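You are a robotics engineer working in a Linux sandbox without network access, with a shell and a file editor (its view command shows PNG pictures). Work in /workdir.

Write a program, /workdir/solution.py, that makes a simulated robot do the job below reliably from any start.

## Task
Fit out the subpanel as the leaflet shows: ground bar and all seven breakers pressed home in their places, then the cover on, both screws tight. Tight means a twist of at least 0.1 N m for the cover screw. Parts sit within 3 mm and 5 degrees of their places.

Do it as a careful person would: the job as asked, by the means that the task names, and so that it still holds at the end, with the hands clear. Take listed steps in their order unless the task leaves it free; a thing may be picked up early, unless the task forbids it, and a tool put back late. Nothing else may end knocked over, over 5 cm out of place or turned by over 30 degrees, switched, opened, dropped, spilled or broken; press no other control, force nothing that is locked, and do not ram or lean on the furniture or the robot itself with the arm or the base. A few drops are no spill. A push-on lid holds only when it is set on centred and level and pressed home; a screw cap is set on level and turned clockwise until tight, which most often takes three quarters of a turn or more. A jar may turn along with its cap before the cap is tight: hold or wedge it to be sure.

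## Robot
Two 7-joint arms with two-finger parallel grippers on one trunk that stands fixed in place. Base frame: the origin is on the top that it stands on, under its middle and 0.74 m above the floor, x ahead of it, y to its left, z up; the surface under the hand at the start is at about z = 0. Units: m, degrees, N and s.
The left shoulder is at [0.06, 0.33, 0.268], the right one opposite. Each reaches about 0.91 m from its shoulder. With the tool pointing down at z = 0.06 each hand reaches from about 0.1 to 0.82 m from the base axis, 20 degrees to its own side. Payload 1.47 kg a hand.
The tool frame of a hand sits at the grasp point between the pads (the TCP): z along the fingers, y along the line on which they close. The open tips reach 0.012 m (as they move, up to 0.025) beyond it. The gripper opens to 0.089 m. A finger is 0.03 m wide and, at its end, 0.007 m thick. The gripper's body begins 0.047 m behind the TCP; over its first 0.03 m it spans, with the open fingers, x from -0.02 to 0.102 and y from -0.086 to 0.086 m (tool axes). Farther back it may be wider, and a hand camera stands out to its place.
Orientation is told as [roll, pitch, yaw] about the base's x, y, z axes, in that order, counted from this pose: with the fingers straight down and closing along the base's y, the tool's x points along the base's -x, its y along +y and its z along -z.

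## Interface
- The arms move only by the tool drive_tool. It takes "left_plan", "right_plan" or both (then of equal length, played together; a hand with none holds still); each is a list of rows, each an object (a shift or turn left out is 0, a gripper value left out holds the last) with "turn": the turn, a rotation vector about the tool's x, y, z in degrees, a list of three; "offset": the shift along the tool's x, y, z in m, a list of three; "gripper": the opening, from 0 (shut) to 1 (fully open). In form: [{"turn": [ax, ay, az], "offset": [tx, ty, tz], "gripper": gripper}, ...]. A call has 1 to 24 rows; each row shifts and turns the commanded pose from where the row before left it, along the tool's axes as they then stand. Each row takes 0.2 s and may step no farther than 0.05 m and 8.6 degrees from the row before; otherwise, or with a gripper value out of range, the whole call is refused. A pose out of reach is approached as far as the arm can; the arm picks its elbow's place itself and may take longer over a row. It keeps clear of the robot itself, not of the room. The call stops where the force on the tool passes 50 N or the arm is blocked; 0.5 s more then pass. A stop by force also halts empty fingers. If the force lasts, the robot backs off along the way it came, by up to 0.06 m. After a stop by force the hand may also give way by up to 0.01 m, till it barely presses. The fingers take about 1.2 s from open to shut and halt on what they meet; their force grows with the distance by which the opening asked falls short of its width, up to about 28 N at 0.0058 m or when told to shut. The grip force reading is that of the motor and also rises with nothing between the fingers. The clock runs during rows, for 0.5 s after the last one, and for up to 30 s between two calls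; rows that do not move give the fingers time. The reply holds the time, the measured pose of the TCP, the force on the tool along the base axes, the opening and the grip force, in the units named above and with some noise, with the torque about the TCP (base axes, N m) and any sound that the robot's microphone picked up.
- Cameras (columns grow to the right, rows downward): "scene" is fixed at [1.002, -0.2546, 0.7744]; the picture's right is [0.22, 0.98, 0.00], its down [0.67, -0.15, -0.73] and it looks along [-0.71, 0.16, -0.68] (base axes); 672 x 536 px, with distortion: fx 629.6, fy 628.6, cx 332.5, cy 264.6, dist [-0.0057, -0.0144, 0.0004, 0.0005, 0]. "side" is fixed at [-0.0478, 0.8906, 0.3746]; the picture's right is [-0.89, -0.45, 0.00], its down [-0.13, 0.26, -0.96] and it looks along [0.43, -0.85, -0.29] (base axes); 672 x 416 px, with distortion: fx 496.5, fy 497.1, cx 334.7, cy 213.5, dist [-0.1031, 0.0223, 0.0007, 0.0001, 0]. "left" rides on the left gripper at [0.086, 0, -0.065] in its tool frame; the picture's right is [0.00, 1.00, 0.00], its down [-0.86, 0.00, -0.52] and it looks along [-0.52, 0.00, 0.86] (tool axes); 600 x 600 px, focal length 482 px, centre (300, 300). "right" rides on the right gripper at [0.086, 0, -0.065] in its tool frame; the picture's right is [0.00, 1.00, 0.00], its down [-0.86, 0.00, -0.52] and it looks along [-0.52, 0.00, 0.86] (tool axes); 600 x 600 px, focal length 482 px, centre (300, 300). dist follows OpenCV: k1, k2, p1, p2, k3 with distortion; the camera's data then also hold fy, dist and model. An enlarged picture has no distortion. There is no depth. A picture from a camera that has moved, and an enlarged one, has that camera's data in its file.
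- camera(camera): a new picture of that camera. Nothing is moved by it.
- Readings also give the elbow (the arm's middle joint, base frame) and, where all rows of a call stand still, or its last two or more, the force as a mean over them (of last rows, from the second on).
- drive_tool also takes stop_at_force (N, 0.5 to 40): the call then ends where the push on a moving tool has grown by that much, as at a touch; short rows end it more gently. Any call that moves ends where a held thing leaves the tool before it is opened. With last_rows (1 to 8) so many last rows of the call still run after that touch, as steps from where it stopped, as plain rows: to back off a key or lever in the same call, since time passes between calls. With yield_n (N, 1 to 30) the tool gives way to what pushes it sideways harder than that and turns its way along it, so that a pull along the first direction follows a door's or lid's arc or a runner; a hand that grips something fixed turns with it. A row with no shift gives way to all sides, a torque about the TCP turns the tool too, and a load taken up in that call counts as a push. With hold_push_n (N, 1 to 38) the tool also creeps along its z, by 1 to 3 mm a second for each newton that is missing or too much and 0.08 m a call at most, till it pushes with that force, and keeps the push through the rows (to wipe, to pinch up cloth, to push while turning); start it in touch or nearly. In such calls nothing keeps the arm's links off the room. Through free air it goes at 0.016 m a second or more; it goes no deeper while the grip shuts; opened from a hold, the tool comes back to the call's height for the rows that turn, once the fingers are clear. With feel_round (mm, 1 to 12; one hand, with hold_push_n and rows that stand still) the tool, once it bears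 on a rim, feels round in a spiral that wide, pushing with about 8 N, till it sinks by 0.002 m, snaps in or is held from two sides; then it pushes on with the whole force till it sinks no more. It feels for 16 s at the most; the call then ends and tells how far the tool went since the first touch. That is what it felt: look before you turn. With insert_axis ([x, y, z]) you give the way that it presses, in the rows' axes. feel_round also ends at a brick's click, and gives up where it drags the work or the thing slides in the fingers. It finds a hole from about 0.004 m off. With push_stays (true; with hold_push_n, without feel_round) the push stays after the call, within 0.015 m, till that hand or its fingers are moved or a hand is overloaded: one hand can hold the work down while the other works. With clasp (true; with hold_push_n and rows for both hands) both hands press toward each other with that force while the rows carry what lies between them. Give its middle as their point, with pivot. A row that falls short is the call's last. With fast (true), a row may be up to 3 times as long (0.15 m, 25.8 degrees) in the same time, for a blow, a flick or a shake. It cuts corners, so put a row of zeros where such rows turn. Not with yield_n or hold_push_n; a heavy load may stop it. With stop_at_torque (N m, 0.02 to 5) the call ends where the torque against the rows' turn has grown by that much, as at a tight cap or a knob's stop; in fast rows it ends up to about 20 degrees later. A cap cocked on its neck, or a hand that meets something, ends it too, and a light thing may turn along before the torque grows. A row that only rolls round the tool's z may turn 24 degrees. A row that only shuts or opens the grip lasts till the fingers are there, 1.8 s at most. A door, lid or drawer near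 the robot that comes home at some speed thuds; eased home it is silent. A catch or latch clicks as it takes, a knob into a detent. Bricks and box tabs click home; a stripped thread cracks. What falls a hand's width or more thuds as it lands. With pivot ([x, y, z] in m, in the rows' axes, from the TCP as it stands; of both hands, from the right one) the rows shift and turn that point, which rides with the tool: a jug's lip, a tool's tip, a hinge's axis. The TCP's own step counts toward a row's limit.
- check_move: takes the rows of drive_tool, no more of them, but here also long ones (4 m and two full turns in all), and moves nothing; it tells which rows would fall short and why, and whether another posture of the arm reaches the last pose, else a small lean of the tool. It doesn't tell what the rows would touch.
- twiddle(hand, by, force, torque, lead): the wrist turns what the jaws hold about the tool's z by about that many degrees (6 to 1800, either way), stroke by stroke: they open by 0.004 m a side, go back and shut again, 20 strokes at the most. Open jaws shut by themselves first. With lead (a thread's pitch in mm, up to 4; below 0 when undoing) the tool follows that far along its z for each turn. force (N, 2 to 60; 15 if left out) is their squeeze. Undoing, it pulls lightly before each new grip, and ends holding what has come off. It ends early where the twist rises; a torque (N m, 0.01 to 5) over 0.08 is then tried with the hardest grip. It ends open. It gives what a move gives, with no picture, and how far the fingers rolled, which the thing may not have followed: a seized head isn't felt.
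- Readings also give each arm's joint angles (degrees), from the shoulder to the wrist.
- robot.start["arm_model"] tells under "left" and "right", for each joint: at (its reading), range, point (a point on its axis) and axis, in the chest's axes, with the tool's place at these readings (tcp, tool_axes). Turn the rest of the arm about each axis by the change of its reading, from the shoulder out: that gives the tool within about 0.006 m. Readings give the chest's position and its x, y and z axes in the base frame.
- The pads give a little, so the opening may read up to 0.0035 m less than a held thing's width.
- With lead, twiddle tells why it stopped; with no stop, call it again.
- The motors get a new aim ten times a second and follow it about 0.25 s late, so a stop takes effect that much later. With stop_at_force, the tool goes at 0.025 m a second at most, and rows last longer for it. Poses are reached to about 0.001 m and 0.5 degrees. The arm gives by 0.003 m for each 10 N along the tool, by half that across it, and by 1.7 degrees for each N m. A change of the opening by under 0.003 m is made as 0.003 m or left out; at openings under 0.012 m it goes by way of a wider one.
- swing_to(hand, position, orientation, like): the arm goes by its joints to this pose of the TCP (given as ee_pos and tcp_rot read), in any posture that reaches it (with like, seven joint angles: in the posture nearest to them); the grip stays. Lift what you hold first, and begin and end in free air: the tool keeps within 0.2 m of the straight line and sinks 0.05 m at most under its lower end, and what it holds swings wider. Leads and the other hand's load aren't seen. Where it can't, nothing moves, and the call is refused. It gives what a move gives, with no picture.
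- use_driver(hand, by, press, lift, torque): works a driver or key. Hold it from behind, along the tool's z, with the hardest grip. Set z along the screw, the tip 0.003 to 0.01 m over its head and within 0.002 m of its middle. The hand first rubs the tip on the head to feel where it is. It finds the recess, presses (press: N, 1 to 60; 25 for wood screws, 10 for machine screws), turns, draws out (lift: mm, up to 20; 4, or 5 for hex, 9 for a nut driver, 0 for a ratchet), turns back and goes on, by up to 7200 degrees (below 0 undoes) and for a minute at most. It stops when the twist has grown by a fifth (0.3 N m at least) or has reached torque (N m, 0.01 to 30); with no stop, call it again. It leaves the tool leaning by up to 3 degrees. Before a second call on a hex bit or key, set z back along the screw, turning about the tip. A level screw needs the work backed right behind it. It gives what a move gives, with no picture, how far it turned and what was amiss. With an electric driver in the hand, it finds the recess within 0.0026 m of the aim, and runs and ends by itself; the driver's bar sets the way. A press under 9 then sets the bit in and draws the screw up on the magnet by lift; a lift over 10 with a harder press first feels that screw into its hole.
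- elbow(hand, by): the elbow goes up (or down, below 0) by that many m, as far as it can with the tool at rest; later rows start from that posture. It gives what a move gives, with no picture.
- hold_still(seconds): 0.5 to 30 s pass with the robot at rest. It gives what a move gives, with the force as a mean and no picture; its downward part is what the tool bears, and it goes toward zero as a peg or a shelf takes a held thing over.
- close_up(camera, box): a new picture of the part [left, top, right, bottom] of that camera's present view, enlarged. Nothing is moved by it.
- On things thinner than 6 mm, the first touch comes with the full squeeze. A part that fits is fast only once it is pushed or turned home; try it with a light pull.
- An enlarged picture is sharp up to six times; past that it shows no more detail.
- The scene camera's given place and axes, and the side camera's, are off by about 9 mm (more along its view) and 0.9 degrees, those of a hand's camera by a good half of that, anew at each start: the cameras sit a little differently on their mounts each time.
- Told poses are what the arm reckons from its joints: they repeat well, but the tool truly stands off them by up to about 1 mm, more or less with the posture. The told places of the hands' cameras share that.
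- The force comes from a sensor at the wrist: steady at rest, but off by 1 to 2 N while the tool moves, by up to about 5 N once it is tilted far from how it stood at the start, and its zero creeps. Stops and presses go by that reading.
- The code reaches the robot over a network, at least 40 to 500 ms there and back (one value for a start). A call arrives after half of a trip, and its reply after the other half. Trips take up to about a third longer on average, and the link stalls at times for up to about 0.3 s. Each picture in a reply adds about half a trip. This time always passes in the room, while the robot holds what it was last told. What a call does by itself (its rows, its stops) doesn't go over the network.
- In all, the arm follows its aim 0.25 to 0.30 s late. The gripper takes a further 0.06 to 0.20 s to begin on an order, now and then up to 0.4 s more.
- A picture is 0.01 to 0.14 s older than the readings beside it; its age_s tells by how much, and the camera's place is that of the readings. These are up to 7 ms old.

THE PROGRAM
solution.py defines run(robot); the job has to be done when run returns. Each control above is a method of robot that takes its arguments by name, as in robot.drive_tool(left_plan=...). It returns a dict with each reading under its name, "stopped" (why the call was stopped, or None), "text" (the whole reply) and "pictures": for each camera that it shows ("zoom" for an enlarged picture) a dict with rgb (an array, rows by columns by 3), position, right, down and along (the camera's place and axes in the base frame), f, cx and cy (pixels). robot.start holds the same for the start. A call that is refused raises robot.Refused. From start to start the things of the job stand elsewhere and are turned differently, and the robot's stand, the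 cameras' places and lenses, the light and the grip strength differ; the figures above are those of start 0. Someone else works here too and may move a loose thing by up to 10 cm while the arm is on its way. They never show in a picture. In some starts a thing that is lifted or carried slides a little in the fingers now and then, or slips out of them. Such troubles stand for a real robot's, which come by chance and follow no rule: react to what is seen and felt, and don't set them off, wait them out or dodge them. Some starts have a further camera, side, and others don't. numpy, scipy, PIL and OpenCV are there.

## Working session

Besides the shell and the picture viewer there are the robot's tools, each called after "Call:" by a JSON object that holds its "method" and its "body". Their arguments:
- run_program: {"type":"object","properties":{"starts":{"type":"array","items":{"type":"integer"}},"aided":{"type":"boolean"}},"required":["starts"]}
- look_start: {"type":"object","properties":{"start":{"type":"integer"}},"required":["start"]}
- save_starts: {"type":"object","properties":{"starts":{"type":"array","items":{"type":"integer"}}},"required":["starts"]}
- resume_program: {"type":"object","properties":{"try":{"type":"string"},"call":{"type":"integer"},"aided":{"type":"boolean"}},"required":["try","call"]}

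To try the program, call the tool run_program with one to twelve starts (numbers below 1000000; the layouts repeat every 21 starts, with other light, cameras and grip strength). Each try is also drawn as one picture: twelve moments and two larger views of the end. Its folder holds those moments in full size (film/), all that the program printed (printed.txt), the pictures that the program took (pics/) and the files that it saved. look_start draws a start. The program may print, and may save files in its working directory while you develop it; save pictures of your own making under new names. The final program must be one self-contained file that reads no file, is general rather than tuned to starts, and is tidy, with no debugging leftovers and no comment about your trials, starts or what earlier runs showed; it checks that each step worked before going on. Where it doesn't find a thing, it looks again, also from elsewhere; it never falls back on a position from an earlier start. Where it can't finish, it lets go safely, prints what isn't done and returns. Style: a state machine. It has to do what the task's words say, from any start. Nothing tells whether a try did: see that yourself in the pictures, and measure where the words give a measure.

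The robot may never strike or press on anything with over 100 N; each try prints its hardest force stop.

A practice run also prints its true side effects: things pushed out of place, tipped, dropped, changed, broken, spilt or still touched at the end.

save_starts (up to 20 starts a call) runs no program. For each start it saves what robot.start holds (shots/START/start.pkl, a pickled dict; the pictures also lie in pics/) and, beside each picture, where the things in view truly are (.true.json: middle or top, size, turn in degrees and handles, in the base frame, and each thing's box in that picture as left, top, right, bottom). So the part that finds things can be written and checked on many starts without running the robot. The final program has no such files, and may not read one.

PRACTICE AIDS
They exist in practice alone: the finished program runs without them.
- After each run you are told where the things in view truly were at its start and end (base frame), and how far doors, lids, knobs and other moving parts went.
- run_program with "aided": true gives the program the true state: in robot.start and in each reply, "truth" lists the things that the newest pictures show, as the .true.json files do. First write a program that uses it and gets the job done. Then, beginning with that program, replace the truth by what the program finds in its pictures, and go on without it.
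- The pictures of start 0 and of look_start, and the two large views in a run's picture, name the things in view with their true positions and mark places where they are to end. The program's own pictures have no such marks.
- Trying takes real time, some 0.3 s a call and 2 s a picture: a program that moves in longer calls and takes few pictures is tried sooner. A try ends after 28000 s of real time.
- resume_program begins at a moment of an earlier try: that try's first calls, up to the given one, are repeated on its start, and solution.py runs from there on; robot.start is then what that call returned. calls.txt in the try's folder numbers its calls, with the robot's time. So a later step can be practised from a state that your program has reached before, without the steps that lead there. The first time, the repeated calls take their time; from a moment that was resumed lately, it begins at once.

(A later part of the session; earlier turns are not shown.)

```bash
cd /workdir; ls dev dev/src; wc -l dev/src/*.py; ls runs | tail -20
```

```text
dev:
__pycache__
ba.py
base.py
build.sh
d1.py
d2.py
d3.py
d4.py
d5.py
d6.py
data.py
dims.py
ed.py
fake.py
g1.py
g2.py
g3.py
lib.py
mont.py
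show.py
snap.py
src
state3.pkl
t_bar_cover.py
t_collect.py
t_finger.py
t_reach.py
t_screw_hand.py
tp.pkl
trace.py
tri.py
tv.py
v1.py
v10.py
v11.py
v2.py
v3.py
v4.py
v5.py
v6.py
v7.py
v8.py
v9.py

dev/src:
10_geometry.py
20_shapes.py
30_arm.py
40_shot.py
41_thing.py
42_search.py
45_world.py
48_grasps.py
50_hand.py
55_mover.py
56_worker.py
58_plans.py
59_survey.py
60_job.py
  146 dev/src/10_geometry.py
  240 dev/src/20_shapes.py
  114 dev/src/30_arm.py
  195 dev/src/40_shot.py
   31 dev/src/41_thing.py
  212 dev/src/42_search.py
   56 dev/src/45_world.py
  117 dev/src/48_grasps.py
  119 dev/src/50_hand.py
  154 dev/src/55_mover.py
   95 dev/src/56_worker.py
  107 dev/src/58_plans.py
   61 dev/src/59_survey.py
  442 dev/src/60_job.py
 2089 total
015_start5
015_start6
015_start7
015_start8
015_start9
016_start12
016_start13
016_start14
016_start15
016_start16
016_start17
016_start18
016_start19
016_start20
017_start0
018_start0
019_start0
019_start1
019_start6
020_start3
```

```bash
cd /workdir/dev; cat src/10_geometry.py src/20_shapes.py
```

```text
import functools
import itertools
from typing import NamedTuple

import cv2
import numpy as np
from scipy.sparse.csgraph import dijkstra
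from scipy.spatial.transform import Rotation

MM = 1e-3


# ------------------------------------------------------------------------------------------------
# Poses and boxes. A pose is a 4 x 4 matrix; most helpers also take stacks of them.
# ------------------------------------------------------------------------------------------------

def pose(rotation=None, position=(0, 0, 0)):
    T = np.eye(4)
    if rotation is not None:
        T[:3, :3] = rotation
    T[:3, 3] = position
    return T


def shift(x=0.0, y=0.0, z=0.0):
    return pose(None, (x, y, z))


def turn(axis, degrees):
    return pose(Rotation.from_euler(axis, degrees, degrees=True).as_matrix())


def nudge(step):
    """The pose of a small step: three shifts, then a rotation vector in radians."""
    return pose(Rotation.from_rotvec(step[3:]).as_matrix(), step[:3])


def inverse(T):
    return np.linalg.inv(T)


def apply(T, points):
    return np.asarray(points) @ T[:3, :3].T + T[:3, 3]


def raised(T, height):
    return shift(z=height) @ T


def heading(vector):
    return float(np.degrees(np.arctan2(vector[1], vector[0])))


def angle_between(A, B):
    cosine = (np.trace(A[:3, :3].T @ B[:3, :3]) - 1) / 2
    return float(np.degrees(np.arccos(np.clip(cosine, -1, 1))))


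def distance(A, B):
    return float(np.linalg.norm(A[:3, 3] - B[:3, 3]))


def tilt_of(T):
    """Degrees between a pose's z axis and the vertical."""
    return float(np.degrees(np.arccos(np.clip(T[2, 2], -1, 1))))


def between(A, B, share):
    spin = Rotation.from_matrix(A[:3, :3].T @ B[:3, :3]).as_rotvec()
    return pose(A[:3, :3] @ Rotation.from_rotvec(spin * share).as_matrix(),
                A[:3, 3] + share * (B[:3, 3] - A[:3, 3]))


DOWN = np.diag([-1.0, 1.0, -1.0, 1.0])     # the tool pointing down at zero roll, pitch and yaw
CORNERS = np.array(list(itertools.product((0, 1), repeat=3)))


def box_mm(x0, x1, y0, y1, z0, z1):
    return np.array([[x0, y0, z0], [x1, y1, z1]], float) * MM


def corners_of(boxes):
    """The eight corners of each box, given as [low, high]."""
    boxes = np.asarray(boxes)
    return boxes[..., :1, :] + CORNERS * (boxes[..., 1:, :] - boxes[..., :1, :])


class Solids:
    """A set of boxes, each standing at its own pose."""

    def __init__(self, items=()):
        items = [(T, box) for T, boxes in items for box in boxes]
        self.axes = np.array([T[:3, :3] for T, _ in items]).reshape(-1, 3, 3)
        self.centre = np.array([apply(T, box.mean(0)) for T, box in items]).reshape(-1, 3)
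        self.half = np.array([(box[1] - box[0]) / 2 for _, box in items]).reshape(-1, 3)

    def gap_to_points(self, points):
        """Distance from each point to the nearest box."""
        if not len(self.half):
            return np.full(points.shape[:-1], np.inf)
        flat = points.reshape(-1, 3)
        local = flat @ self.axes - np.einsum("mi,mij->mj", self.centre, self.axes)[:, None]
        outside = np.maximum(np.abs(local) - self.half[:, None], 0)
        return np.sqrt((outside ** 2).sum(-1).min(0)).reshape(points.shape[:-1])

    def gap_to_boxes(self, poses, boxes, enough=0.04):
        """Least gap, by separating axes, between these solids and `boxes` at each of `poses`."""
        gaps = np.full((len(poses), len(boxes)), enough)
        if not len(self.half):
            return gaps
        half = (boxes[:, 1] - boxes[:, 0]) / 2
        centre = np.einsum("nij,kj->nki", poses[:, :3, :3], boxes.mean(1)) + poses[:, None, :3, 3]
        local = centre.reshape(-1, 3) @ self.axes - np.einsum("mi,mij->mj", self.centre, self.axes)[:, None]
        rough = np.linalg.norm(np.maximum(np.abs(local) - self.half[:, None], 0), axis=-1)
        m, n, k = np.nonzero(rough.reshape(-1, *gaps.shape) < np.linalg.norm(half, axis=1) + enough)
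        if not len(m):
            return gaps
        t = local.reshape(len(self.half), *gaps.shape, 3)[m, n, k]
        R = self.axes[m].transpose(0, 2, 1) @ poses[n, :3, :3]
        size, a, b = np.abs(R), self.half[m], half[k]
        best = np.maximum((np.abs(t) - a - np.einsum("pij,pj->pi", size, b)).max(1),
                          (np.abs(np.einsum("pi,pij->pj", t, R)) - b - np.einsum("pi,pij->pj", a, size)).max(1))
        for i, j in itertools.product(range(3), repeat=2):
            i1, i2, j1, j2 = (i + 1) % 3, (i + 2) % 3, (j + 1) % 3, (j + 2) % 3
            apart = (np.abs(t[:, i2] * R[:, i1, j] - t[:, i1] * R[:, i2, j])
                     - a[:, i1] * size[:, i2, j] - a[:, i2] * size[:, i1, j]
                     - b[:, j1] * size[:, i, j2] - b[:, j2] * size[:, i, j1])
            length = np.hypot(R[:, i1, j], R[:, i2, j])
            best = np.maximum(best, np.where(length > 0.05, apart / np.maximum(length, 0.05), -1.0))
        np.minimum.at(gaps, (n, k), best)
        return gaps

    def hide(self, points, eye, slack=0.0003):
        """Which of the points a box hides from the eye."""
        if not len(self.half):
            return np.zeros(len(points), bool)
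        offset = np.einsum("mi,mij->mj", self.centre, self.axes)[:, None]
        start = points @ self.axes - offset
        ray = (eye - points) @ self.axes
        ray[np.abs(ray) < 1e-9] = 1e-9
        half = np.maximum(self.half[:, None] - slack, 1e-5)
        a, b = (-half - start) / ray, (half - start) / ray
        enter, leave = np.minimum(a, b).max(-1), np.maximum(a, b).min(-1)
        return ((enter < leave) & (leave > 0) & (enter < 1)).any(0)


# ------------------------------------------------------------------------------------------------
# The shapes of the parts and of the hand. Each part's frame is that of the panel once it is fitted:
# x towards the slot numbers, y towards slot 1, z up from the part's underside.
# ------------------------------------------------------------------------------------------------

def line_marks(a, b, spacing, bright=(0, 0, 0)):
    """Rows of [point, direction, way to the brighter side] along a straight edge."""
    a, b = np.asarray(a, float), np.asarray(b, float)
    length = np.linalg.norm(b - a)
    count = max(2, int(length / spacing))
    points = a + ((np.arange(count) + 1) / (count + 1))[:, None] * (b - a)
    return np.hstack([points, np.tile(np.r_[(b - a) / length, bright], (count, 1))])


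def rectangle_marks(x0, x1, y0, y1, z, spacing, inside=0):
    """A level rectangle (mm) whose inside is brighter (1), darker (-1) or either (0)."""
    corner = np.array([(x0, y0, z), (x1, y0, z), (x1, y1, z), (x0, y1, z)]) * MM
    inward = np.array([(0, 1, 0), (-1, 0, 0), (0, -1, 0), (1, 0, 0)])
    return np.vstack([line_marks(corner[i], corner[(i + 1) % 4], spacing * MM, inside * inward[i])
                      for i in range(4)])


def circle_marks(x, y, z, radius, count, inside=0):
    angle = np.arange(count) * 2 * np.pi / count
    outward = np.c_[np.cos(angle), np.sin(angle), 0 * angle]
    return np.hstack([(np.array([x, y, z]) + radius * outward) * MM,
                      np.cross((0, 0, 1), outward), -inside * outward])


def box_marks(box, spacing):
    corner = corners_of(box)
    return np.vstack([line_marks(corner[i], corner[j], spacing * MM)
                      for i, j in itertools.combinations(range(8), 2) if i ^ j in (1, 2, 4)])


UPWARD = {"+z": np.eye(4), "-z": turn("x", 180), "+y": turn("x", 90), "-y": turn("x", -90),
          "+x": turn("y", -90), "-x": turn("y", 90)}


class Shape:
    """The boxes that a thing fills, and the edges by which it is located."""

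    twin = None         # a turn that leaves the outline as it is, but not the way round
    ups = ("+z",)       # the axes that may be upward when it rests

    def __init__(self, boxes, marks=([],)):
        self.boxes = np.array(boxes)
        self.marks = np.vstack(marks)
        self.bounds = np.array([self.boxes[:, 0].min(0), self.boxes[:, 1].max(0)])
        self.middle = self.bounds.mean(0)
        self.radius = np.linalg.norm(self.bounds[1] - self.middle)

    def marks_from(self, eye):
        """The marks to use when the shape is seen from `eye`, given in its own frame."""
        return self.marks

    def hint(self, shot, T, others):
        """How much the picture speaks for this pose rather than for its twin."""
        return 0.0

    def joined(self, other, T):
        """This shape with another one fitted to it at pose T."""
        corners = apply(T, corners_of(other.boxes))
        marks = other.marks_from(np.array((0.0, 0.1, 1.0)))
        marks = np.hstack([apply(T, marks[:, :3]), marks[:, 3:6] @ T[:3, :3].T, marks[:, 6:] @ T[:3, :3].T])
        return Shape(np.vstack([self.boxes, np.stack([corners.min(1), corners.max(1)], 1)]), [self.marks, marks])

    def resting(self, up, x=0.0, y=0.0, yaw=0.0):
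        """The pose with the named axis ("+z", "-y", ...) upward and the middle above (x, y)."""
        tipped = UPWARD[up] @ shift(*-self.middle)
        return shift(x, y, -apply(tipped, corners_of(self.bounds))[:, 2].min()) @ turn("z", yaw) @ tipped

    def settled(self, T):
        """The resting pose nearest to this one."""
        def nearest(up):
            spin = T[:3, :3] @ self.resting(up)[:3, :3].T
            return self.resting(up, *apply(T, self.middle)[:2], heading((spin[0, 0] + spin[1, 1], spin[1, 0] - spin[0, 1])))
        return min(map(nearest, self.ups), key=lambda rest: angle_between(rest, T))


class ScrewShape(Shape):
    """A shank and a head, both round, so its marks are its outline as seen."""

    PARTS = ((2.8 * MM, 0.3 * MM, 20 * MM), (5.4 * MM, 20 * MM, 23.6 * MM))     # radius, from z, to z

    def __init__(self):
        super().__init__([box_mm(-2.4, 2.4, -2.4, 2.4, 0, 20), box_mm(-4.6, 4.6, -4.6, 4.6, 20.3, 23.3)])

    def marks_from(self, eye):
        side = np.cross((0, 0, 1), eye)
        side /= np.linalg.norm(side)
        marks = []
        for radius, low, high in self.PARTS:
            for way in (side, -side):
                marks.append(line_marks(radius * way + (0, 0, low), radius * way + (0, 0, high), 0.8 * MM))
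            for z, outward in ((low, -1), (high, 1)):
                ring = circle_marks(0, 0, z / MM, radius / MM - 0.2, 32)
                marks.append(ring[(ring[:, :2] @ eye[:2] < 0) == (outward * (eye[2] - z) > 0)])
        return np.vstack(marks)

    def resting(self, up, x=0.0, y=0.0, yaw=0.0):
        """Lying on the edge of its head and on its tip, with the head towards `yaw`."""
        return shift(x, y, 4.25 * MM) @ turn("z", yaw) @ turn("y", 81.3) @ shift(*-self.middle)


class BarShape(Shape):
    """Its faces mirror the bench when seen at a slant, so only the one that faces the eye is used."""

    twin = shift(z=0.016) @ turn("y", 180)
    ups = ("+z", "-z", "+x", "-x")

    def __init__(self):
        box = box_mm(-6, 6, -55, 55, 0, 16)
        edges = [box_marks(box, spacing) for spacing in (4, 1.3)]
        super().__init__([box], [edges[0][edges[0][:, 4] != 0], edges[1][edges[1][:, 4] == 0]]
                         + [circle_marks(0, y, 16, 3.1, 6) for y in np.arange(-3.5, 4) * 13.1]
                         + [rectangle_marks(-3.1, 3.1, y - 3.1, y + 3.1, 0, 2) for y in (-40, 40)])

    def marks_from(self, eye):
        offset = eye - self.middle
        axis = np.argmax(np.abs(offset) * (1.0, 0.3, 1.0))
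        level = self.bounds[int(offset[axis] > 0), axis]
        return self.marks[np.abs(self.marks[:, axis] - level) < 1e-6]

    def hint(self, shot, T, others):
        """The brass heads on its top are warmer than the gaps between them."""
        def heads(T):
            probes = apply(T, [(0, k * 6.55 * MM, 17 * MM) for k in range(-7, 8)])
            warmth = np.where(shot.sees(probes, Solids([(T, self.boxes), *others])), -shot.at(shot.cool, probes), np.nan)
            return np.nansum(np.clip(warmth[2:-1:2] - (warmth[1:-2:2] + warmth[3::2]) / 2, -0.3, 0.3))
        return heads(T) - heads(T @ self.twin)


class BreakerShape(Shape):
    """A dark body, a coloured cap, a toggle to one side and a white dot on the shoulder below it."""

    twin = turn("z", 180)
    ups = ("+z", "+y", "-y", "+x", "-x")

    def __init__(self, poles):
        half, toggle = np.array([12.3, 6.0]) + 14.0 * (poles - 1)
        boxes = [box_mm(-37, 37, -half, half, 0, 45), box_mm(-20, 20, -half, half, 45, 59.8),
                 box_mm(-11.8, -4.2, -toggle, toggle, 59.8, 69.7)]
        self.dots = np.array([(-29, 28 * pole - 14 * (poles - 1), 45) for pole in range(poles)]) * MM
        super().__init__(boxes, [box_marks(box, spacing) for box, spacing in zip(boxes, (4, 3, 3))]
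                         + [circle_marks(*dot / MM, 1.7, 6, 1) for dot in self.dots])

    def hint(self, shot, T, others):
        """The toggle hides the colour of what is behind it, and the dot is bright."""
        blockers = Solids([(T, self.boxes[:2]), *others])
        toggle = corners_of(self.boxes[2] + [[2 * MM], [-2 * MM]])
        total = 0.0
        for probes, measure in ((toggle, lambda c: -np.ptp(c, axis=1) / 2), (self.dots, lambda c: c.mean(1) / 6)):
            here, mirrored = apply(T, probes), apply(T @ self.twin, probes)
            seen = shot.sees(here, blockers) & shot.sees(mirrored, blockers)
            total += np.mean(seen * (measure(shot.at(shot.soft, here)) - measure(shot.at(shot.soft, mirrored))))
        return total


SLOT_PITCH = 0.028
RIM_HEIGHT = 0.058
BOSSES = ((-0.0685, 0.1245), (0.0685, -0.1245))


def panel_shape():
    walls = [box_mm(-82, -79, -135, 135, 0, 58), box_mm(79, 82, -135, 135, 0, 58),
             box_mm(-82, 82, -135, -132, 0, 58), box_mm(-82, 82, 132, 135, 0, 58)]
    inner = [box_mm(-70, -54, -60, 60, 0, 30), box_mm(-40, -38, -113, 113, 0, 26),
             box_mm(38, 40, -113, 113, 0, 26), box_mm(-79, 79, -132, 132, 0, 3),
             box_mm(-11, 11, -158, 158, 0, 6)]
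    marks = [rectangle_marks(-82, 82, -135, 135, 58, 8), rectangle_marks(-79, 79, -132, 132, 58, 8, -1)]
    for x, y in np.array(BOSSES) / MM:
        inner.append(box_mm(x - 6, x + 6, y - 6, y + 6, 0, 58))
        marks += [circle_marks(x, y, 58, 7.9, 12, 1), circle_marks(x, y, 58, 2.1, 8, -1)]
    marks += [circle_marks(-62, y, 38, 2.1, 8, 1) for y in (-40, 40)]
    marks += [rectangle_marks(47.3, 60.0, y - 6.15, y + 6.15, 3.5, 5, 1) for y in np.arange(-98, 99, 28)]
    return Shape(walls + inner, marks)


def cover_shape():
    plate = [box_mm(-86, -21.7, -139, 139, 0, 2), box_mm(21.7, 86, -139, 139, 0, 2),
             box_mm(-22, 22, -139, -112.5, 0, 2), box_mm(-22, 22, 112.5, 139, 0, 2)]
    knob = box_mm(38.4, 51.4, -27.3, 27.3, 2, 21)
    marks = [rectangle_marks(-86, 86, -139, 139, 2, 8), rectangle_marks(-21.7, 21.7, -112.5, 112.5, 2, 8),
             rectangle_marks(-57, -28.8, -112.3, 112.3, 2, 8, 1), box_marks(knob, 5)]
    marks += [rectangle_marks(x - 4.1, x + 4.1, y - 4.1, y + 4.1, 2, 3) for x, y in np.array(BOSSES) / MM]
    return Shape(plate + [knob], marks)


class LeafletShape(Shape):
    """A leaning board on a foot. Its frame lies in its lower edge, z up the face and x into it."""

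    def __init__(self):
        super().__init__([box_mm(0, 4, -210, 210, 0, 304), box_mm(0, 60, -210, 210, 0, 290)])

    def resting(self, up, x=0.0, y=0.0, yaw=0.0):
        return shift(x, y) @ turn("z", yaw) @ turn("y", 29.8)


SHAPES = {
    "panel": panel_shape(),
    "leaflet": LeafletShape(),
    "block": Shape([box_mm(-45, 45, -16, 16, 0, 14)]),
    "cover": cover_shape(),
    "screw": ScrewShape(),
    "bar": BarShape(),
    "red": BreakerShape(2),
    "yellow": BreakerShape(1),
    "blue": BreakerShape(1),
    "green": BreakerShape(1),
}

OPEN = 0.0889
CAMERA_MOUNT = pose(np.array([[0, 1, 0], [-0.8567, 0, -0.5158], [-0.5158, 0, 0.8567]]).T, (0.086, 0, -0.065))
CAMERA_LEAN = 31.05      # degrees between the camera's axis and the tool's


def tip_reach(opening):
    """How far the finger tips reach beyond the TCP: the fingers swing on 55 mm links."""
    return float(np.sqrt(0.055 ** 2 - (opening / 2 - 0.009) ** 2) - 0.0299)


def finger_boxes(opening):
    """Pairs of boxes, from the tips back to the knuckles."""
    w, tip = opening / 2 / MM, tip_reach(opening) / MM
    right = [box_mm(-15, 15, w, w + 7, tip - 7.5, tip), box_mm(-15, 15, w, w + 14, tip - 42, tip - 7.5),
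             box_mm(-16, 16, w, w + 23, tip - 50, tip - 42), box_mm(-16, 16, w - 5, w + 33, tip - 58, tip - 50),
             box_mm(-17, 17, 10, w + 45, -95, tip - 58)]
    return np.array([side for box in right for side in (box, box[::-1] * (0, -1, 0) + box * (1, 0, 1))])


HAND_BODY = np.array([box_mm(-26, 26, -48, 48, -77, -47), box_mm(-38, 38, -52, 52, -155, -77),
                      box_mm(-56, -20, -20, 20, -118, -70), box_mm(68, 104, -17, 17, -92, -52),
                      box_mm(30, 75, -6, 6, -128, -80), box_mm(-46, 46, -56, 56, -215, -155)])


def hand_boxes(opening):
    return np.vstack([finger_boxes(opening), HAND_BODY])
```

```bash
cd /workdir/dev; cat src/30_arm.py src/40_shot.py src/41_thing.py
```

```text
# ------------------------------------------------------------------------------------------------
# Arm kinematics, for many postures at once. Joint angles are in radians.
# ------------------------------------------------------------------------------------------------

def skew(v):
    return np.array([[0, -v[2], v[1]], [v[2], 0, -v[0]], [-v[1], v[0], 0]])


class Arm:
    def __init__(self, name, start):
        model = start["arm_model"][name]
        chest = pose(np.array(start["chest axes"], float).T, start["chest position"])
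        self.name = name
        self.reference = np.radians(model["at"])
        self.limits = np.radians(model["range"])
        self.points = apply(chest, model["point"])
        self.axes = np.array(model["axis"]) @ chest[:3, :3].T
        self.axes /= np.linalg.norm(self.axes, axis=1, keepdims=True)
        self.skews = np.array([skew(axis) for axis in self.axes])
        self.tool = chest @ pose(Rotation.from_matrix(np.array(model["tool_axes"]).T).as_matrix(), model["tcp"])
        self.shoulder = self.points[0]
        self.handed = np.sign(self.axes[0, 2])
        self.ball_link, self.ball_centre, self.ball_radius = self._balls()

    def _balls(self):
        """Balls that enclose the links from the shoulder to the flange."""
        shoulder, _, upper, elbow, wrist, _, flange = self.points
        forearm = wrist + self.axes[4] * ((elbow - wrist) @ self.axes[4])
        knuckle = flange + self.axes[6] * ((wrist - flange) @ self.axes[6])
        balls = [(1, shoulder + share * (upper - shoulder), 0.075) for share in (0.0, 0.35, 0.7)]
        balls += [(2, elbow, 0.095)]
        balls += [(3, forearm + share * (wrist - forearm), 0.062) for share in (0.1, 0.33, 0.56, 0.78)]
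        balls += [(4, wrist, 0.07), (5, knuckle, 0.058), (5, (knuckle + flange) / 2, 0.052)]
        return tuple(np.array(column) for column in zip(*balls))

    def _links(self, q):
        """Rotation and shift of each link from the reference posture."""
        change = q - self.reference
        R, p = np.broadcast_to(np.eye(3), (len(q), 3, 3)), np.zeros((len(q), 3))
        rotations, shifts = [], []
        for K, point, angle in zip(self.skews, self.points, change.T):
            own = np.eye(3) + np.sin(angle)[:, None, None] * K + (1 - np.cos(angle))[:, None, None] * (K @ K)
            turned = R @ own
            R, p = turned, p + R @ point - turned @ point
            rotations.append(R)
            shifts.append(p)
        return np.stack(rotations, 1), np.stack(shifts, 1)

    def _tool_of(self, R, p):
        T = np.tile(np.eye(4), (len(R), 1, 1))
        T[:, :3, :3] = R[:, 6] @ self.tool[:3, :3]
        T[:, :3, 3] = R[:, 6] @ self.tool[:3, 3] + p[:, 6]
        return T

    def layout(self, q):
        """The tool's poses and the centres of the arm's balls."""
        R, p = self._links(q)
        balls = np.einsum("nkij,kj->nki", R[:, self.ball_link], self.ball_centre) + p[:, self.ball_link]
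        return self._tool_of(R, p), balls

    def solve(self, targets, q, rounds=25):
        """Damped least squares from the postures q. Gives the postures and which of them got there."""
        low, high = self.limits.T
        for step in range(rounds + 1):
            R, p = self._links(q)
            T = self._tool_of(R, p)
            twist = Rotation.from_matrix(targets[:, :3, :3] @ T[:, :3, :3].transpose(0, 2, 1)).as_rotvec()
            error = np.hstack([targets[:, :3, 3] - T[:, :3, 3], 0.25 * twist])
            size = np.linalg.norm(error, axis=1)
            if step == rounds or size.max() < 1e-4:
                return q, size < 5e-4
            axes = np.einsum("nkij,kj->nki", R, self.axes)
            points = np.einsum("nkij,kj->nki", R, self.points) + p
            J = np.concatenate([np.cross(axes, T[:, None, :3, 3] - points), 0.25 * axes], axis=2)
            damping = (1e-5 + 0.05 * size ** 2)[:, None, None] * np.eye(6)
            move = (J @ np.linalg.solve(J.transpose(0, 2, 1) @ J + damping, error[..., None]))[..., 0]
            move *= np.minimum(1, 0.5 / np.maximum(np.abs(move).max(1, keepdims=True), 1e-9))
            q = q + move
            q[:, ::2] = (q[:, ::2] + np.pi) % (2 * np.pi) - np.pi
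            q[:, 1::2] = np.clip(q[:, 1::2], low[1::2], high[1::2])

    def seeds(self, targets, swivel, flipped=False):
        """Elbow-up postures that nearly reach the targets, with the upper arm rolled by `swivel`."""
        upper, fore = 0.2977, 0.3512
        wrist = targets[:, :3, 3] - 0.247 * targets[:, :3, 2] - self.shoulder
        out = np.maximum(np.hypot(wrist[:, 0], wrist[:, 1]) + 0.06 * targets[:, 2, 2], 0.05)
        span = np.clip(np.hypot(out, wrist[:, 2]), 0.12, 0.63)
        bend = np.arccos((upper ** 2 + fore ** 2 - span ** 2) / (2 * upper * fore))
        lift = np.arccos((upper ** 2 + span ** 2 - fore ** 2) / (2 * upper * span))
        q = np.zeros((len(targets), 7))
        q[:, 0] = np.arctan2(wrist[:, 1], wrist[:, 0]) - swivel
        q[:, 1] = np.pi / 2 - np.arctan2(wrist[:, 2], out) - lift - 0.177
        q[:, 2] = swivel
        q[:, 3] = np.pi + 0.4 - bend
        forearm = (Rotation.from_euler("ZYZ", q[:, :3]) * Rotation.from_rotvec(q[:, 3:4] * (0, 1, 0))).as_matrix()
        rest = forearm.transpose(0, 2, 1) @ targets[:, :3, :3] * (-1, -1, 1)
        q[:, 4] = np.arctan2(rest[:, 1, 2], rest[:, 0, 2])
        q[:, 5] = np.arccos(np.clip(rest[:, 2, 2], -1, 1))
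        q[:, 6] = np.arctan2(rest[:, 2, 1], -rest[:, 2, 0])
        if flipped:
            q[:, 4:] = q[:, 4:] * (1, -1, 1) + (np.pi, 0, np.pi)
        q[:, ::2] = (q[:, ::2] * self.handed + np.pi) % (2 * np.pi) - np.pi
        return q

    def strain(self, q):
        """How awkward postures are: twisted, near a limit or near a singularity. Infinite if unusable."""
        room = np.degrees(np.minimum(q - self.limits[:, 0], self.limits[:, 1] - q)).min(1)
        back, elbow, wrist = np.degrees([-q[:, 1], q[:, 3], np.abs(q[:, 5])])
        cost = (0.25 * q[:, 2] ** 2 + 0.2 * q[:, 4] ** 2 + 0.03 * q[:, 6] ** 2 + 0.5 * (q[:, 5] < 0)
                + (np.maximum(25 - room, 0) / 15) ** 2 + (np.maximum(60 - elbow, 0) / 20) ** 2
                + (np.maximum(25 - wrist, 0) / 15) ** 2 + (np.maximum(back - 50, 0) / 10) ** 2)
        return np.where((room > 6) & (elbow > 33) & (wrist > 8), cost, np.inf)


# ------------------------------------------------------------------------------------------------
# Pictures, and the fitting of known shapes to their edges
# ------------------------------------------------------------------------------------------------

def blurred(image, sigma):
    return cv2.GaussianBlur(image, (0, 0), sigma)


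class Shot:
    """One picture of a hand camera, with the pose of the hand that took it."""

    def __init__(self, picture, hand, tcp, opening, arms=()):
        told = Rotation.from_matrix(np.array([picture["right"], picture["down"], picture["along"]]).T)
        self.hand = hand
        self.tool = pose(told.as_matrix() @ CAMERA_MOUNT[:3, :3].T, tcp)
        self.rgb = np.asarray(picture["rgb"])
        self.focal = float(picture["f"])
        self.centre = np.array([picture["cx"], picture["cy"]], float)
        self.size = np.array(self.rgb.shape[1::-1])
        margin = np.array([[-1.5 * MM], [1.5 * MM]])
        self.robot = Solids([(self.tool, finger_boxes(opening)[:6] + margin), *arms])

    def soft(self):
        return blurred(np.sqrt(self.rgb.astype(np.float32) + 4), 0.8)

    def level(self):
        return np.log(blurred(self.rgb.astype(np.float32), 1.0) + 10)

    @property
    def bright(self):
        return self.level[..., 1].copy()

    def cool(self):
        """Blue over red: high on grey things and low on wood, in light and in shade alike."""
        return self.level[..., 2] - self.level[..., 0]

    def inky(self):
        """High on dark plastic. Shade makes wood darker but also warmer, which cancels here."""
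        return 2 * self.cool - self.bright

    @property
    def camera(self):
        return self.tool @ self.hand.mount

    def project(self, points):
        camera = self.camera
        local = (np.asarray(points) - camera[:3, 3]) @ camera[:3, :3]
        return local[..., :2] / np.maximum(local[..., 2:], 1e-3) * self.focal + self.centre

    def rays(self, pixels):
        flat = (np.asarray(pixels, float) - self.centre) / self.focal
        return np.concatenate([flat, np.ones_like(flat[..., :1])], -1) @ self.camera[:3, :3].T

    def on_level(self, pixels, height):
        """Where the rays through these pixels meet the level plane at this height."""
        eye, rays = self.camera[:3, 3], self.rays(pixels)
        return eye + rays * ((height - eye[2]) / np.minimum(rays[..., 2:], -0.02))

    def at(self, image, points):
        """The values of one of this picture's images at points in space."""
        return sample(image, self.project(points)[None])[0]

    def inside(self, pixels, border=0.0):
        return ((pixels > border) & (pixels < self.size - border)).all(-1)

    def sees(self, points, blockers=None, border=4.0):
        eye = self.camera[:3, 3]
        seen = self.inside(self.project(points), border) & ~self.robot.hide(points, eye)
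        return seen if blockers is None else seen & ~blockers.hide(points, eye)


def sample(image, pixels):
    """Bilinear samples of an image at an array of pixel positions (rows by columns by 2)."""
    grid = (pixels - 0.5).astype(np.float32)
    return cv2.remap(image, grid[..., 0], grid[..., 1], cv2.INTER_LINEAR, borderMode=cv2.BORDER_REPLICATE)


class Edges:
    """The picture edges found near the visible marks of a shape at pose T.

    For each mark: `point` in the base frame, `miss` in pixels, and `slope`, by which the miss
    shrinks when the point moves.
    """

    def __init__(self, shot, shape, T, radius, blockers):
        marks = shape.marks_from(apply(inverse(T), shot.camera[:3, 3]))
        points = apply(T, marks[:, :3])
        seen = shot.sees(points, blockers, radius + 2)
        points, marks = points[seen], marks[seen]
        self.visible = len(points)
        self.point, self.slope, self.miss = np.zeros((0, 3)), np.zeros((0, 3)), np.zeros(0)
        if not self.visible:
            return
        pixel = shot.project(points)
        moves = np.stack([(shot.project(points + 1e-5 * axis) - pixel) / 1e-5 for axis in np.eye(3)], -1)
        along = np.einsum("nij,nj->ni", moves, marks[:, 3:6] @ T[:3, :3].T)
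        along /= np.maximum(np.linalg.norm(along, axis=1, keepdims=True), 1e-9)
        across = along[:, ::-1] * (-1, 1)
        slope = np.einsum("ni,nij->nj", across, moves)
        sign = np.sign(np.einsum("ni,ni->n", slope, marks[:, 6:9] @ T[:3, :3].T))

        steps = np.arange(-radius - 1.0, radius + 1.01, 0.5)
        line = pixel[:, None] + steps[None, :, None] * across[:, None]
        profile = sum(sample(shot.soft, line + side * along[:, None]) for side in (-2, -1, 0, 1, 2)) / 5
        change = profile[:, 2:] - profile[:, :-2]
        strength = np.linalg.norm(change, axis=2) * (sign[:, None] * change.sum(2) >= 0)
        left, middle, right = strength[:, :-2], strength[:, 1:-1], strength[:, 2:]
        steps = steps[2:-2]
        peaks = np.where((middle >= left) & (middle > right) & (middle > 0.22), np.sqrt(middle), 0)
        best = (peaks * np.exp(-0.4 * (steps / radius) ** 2)).argmax(1)
        rows = np.arange(len(best))
        found = peaks[rows, best] > 0
        a, b, c = left[rows, best], middle[rows, best], right[rows, best]
        miss = steps[best] + 0.25 * (a - c) / np.minimum(a - 2 * b + c, -1e-6)
        self.point, self.slope, self.miss = points[found], slope[found], miss[found]

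    def rows(self, frame):
        """How each miss shrinks under a small step (shift, turn) of the shape in this frame."""
        slope = self.slope @ frame[:3, :3]
        return np.hstack([slope, np.cross(apply(inverse(frame), self.point), slope)])


def robust_step(rows, miss, so_far, sigma, scale):
    """The step that best explains the misses, given a prior of `sigma` on the whole step."""
    step, weight = np.zeros(len(sigma)), np.ones(len(miss))
    for width in (3.0, 2.0, 1.4, 1.0, 1.0):
        weight = 1 / (1 + ((miss - rows @ step) / (width * scale)) ** 2) ** 2
        weight /= max(scale, 1.0) ** 2
        normal = rows.T @ (rows * weight[:, None]) + np.diag(1 / sigma ** 2)
        step = np.linalg.solve(normal, rows.T @ (weight * miss) - so_far / sigma ** 2)
    return step


def spread(x, y, z, roll, pitch, yaw):
    """A prior on a step, from mm and degrees."""
    return np.r_[np.array([x, y, z]) * MM, np.radians([roll, pitch, yaw])]


LYING = spread(20, 20, 0.05, 0.02, 0.02, 20)


def fit(shape, T, shots, sigma=LYING, frame=None, radii=(9, 6, 4, 2.5, 2), others=()):
    """Refine a pose by the edges. Gives the pose and the share of visible marks that lie on an edge."""
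    frame = shift(*apply(T, shape.middle)) if frame is None else frame
    so_far, share = np.zeros(6), 0.0
    for radius in radii:
        blockers = Solids([(T, shape.boxes), *others])
        edges = [Edges(shot, shape, T, radius, blockers) for shot in shots]
        miss = np.concatenate([e.miss for e in edges])
        if len(miss) < 8:
            return T, 0.0
        rows = np.vstack([e.rows(frame) for e in edges])
        step = robust_step(rows, miss, so_far, sigma, max(radius / 3, 0.7))
        so_far += step
        T = frame @ nudge(step) @ inverse(frame) @ T
        share = np.sum(np.abs(miss - rows @ step) < 1.2) / sum(e.visible for e in edges)
    return T, float(share)


def calibrate(hand, panel, shots, others=()):
    """Find how the hand's camera truly sits, and where the panel stands, from several views of it."""
    shape = SHAPES["panel"]
    sigma = np.r_[spread(20, 20, 0.3, 0.05, 0.05, 10), spread(6, 6, 6, 1, 1, 1),
                  np.tile(spread(0.1, 0.1, 0.1, 0.01, 0.01, 0.01), len(shots))]
    so_far, share = np.zeros(len(sigma)), 0.0
    # Each view is first fitted freely, so that its edges are matched whatever the mount's error.
    loose = spread(8, 8, 8, 1, 1, 2)
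    seen = [fit(shape, panel, [shot], loose, radii=(16, 12, 8, 5, 3, 2), others=others) for shot in shots]
    seen = [inverse(shot.camera) @ T for shot, (T, _) in zip(shots, seen)]
    for _ in range(3):
        blocks, misses, visible = [], [], 0
        for k, shot in enumerate(shots):
            T = shot.camera @ seen[k]
            edges = Edges(shot, shape, T, 2, Solids([(T, shape.boxes), *others]))
            own = 12 + 6 * k
            expected = shot.camera @ inverse(nudge(so_far[own:own + 6])) @ inverse(shot.camera) @ panel
            moved = apply(expected @ inverse(T), edges.point) - edges.point
            block = np.zeros((len(edges.miss), len(sigma)))
            block[:, :6] = edges.rows(panel)
            block[:, 6:12] = block[:, own:own + 6] = -edges.rows(shot.camera)
            blocks.append(block)
            misses.append(edges.miss - np.einsum("ni,ni->n", edges.slope, moved))
            visible += edges.visible
        rows, miss = np.vstack(blocks), np.concatenate(misses)
        step = robust_step(rows, miss, so_far, sigma, max(np.median(np.abs(miss)), 0.7))
        so_far += step
        panel, hand.mount = panel @ nudge(step[:6]), hand.mount @ nudge(step[6:12])
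        share = np.sum(np.abs(miss - rows @ step) < 1.2) / max(visible, 1)
    return panel, float(share)


BREAKERS = ("red", "yellow", "blue", "green")
NAMES = {"bar": "ground bar", **{colour: f"{colour} breaker" for colour in BREAKERS}}


class Thing:
    """Something on the bench or in a hand, at pose T."""

    def __init__(self, kind, T):
        self.kind, self.shape, self.T = kind, SHAPES[kind], T
        self.trust = 0.0        # how much the pictures so far speak for its way round

    @property
    def name(self):
        return NAMES.get(self.kind, self.kind)

    @property
    def middle(self):
        return apply(self.T, self.shape.middle)

    @property
    def solid(self):
        return self.T, self.shape.boxes

    def settle(self, shots, others):
        """Weigh what these pictures say of its way round."""
        trust = self.trust + sum(self.shape.hint(shot, self.T, others) for shot in shots)
        self.trust = min(abs(trust), 1.0)
        if trust < 0:
            self.T = self.T @ self.shape.twin
```

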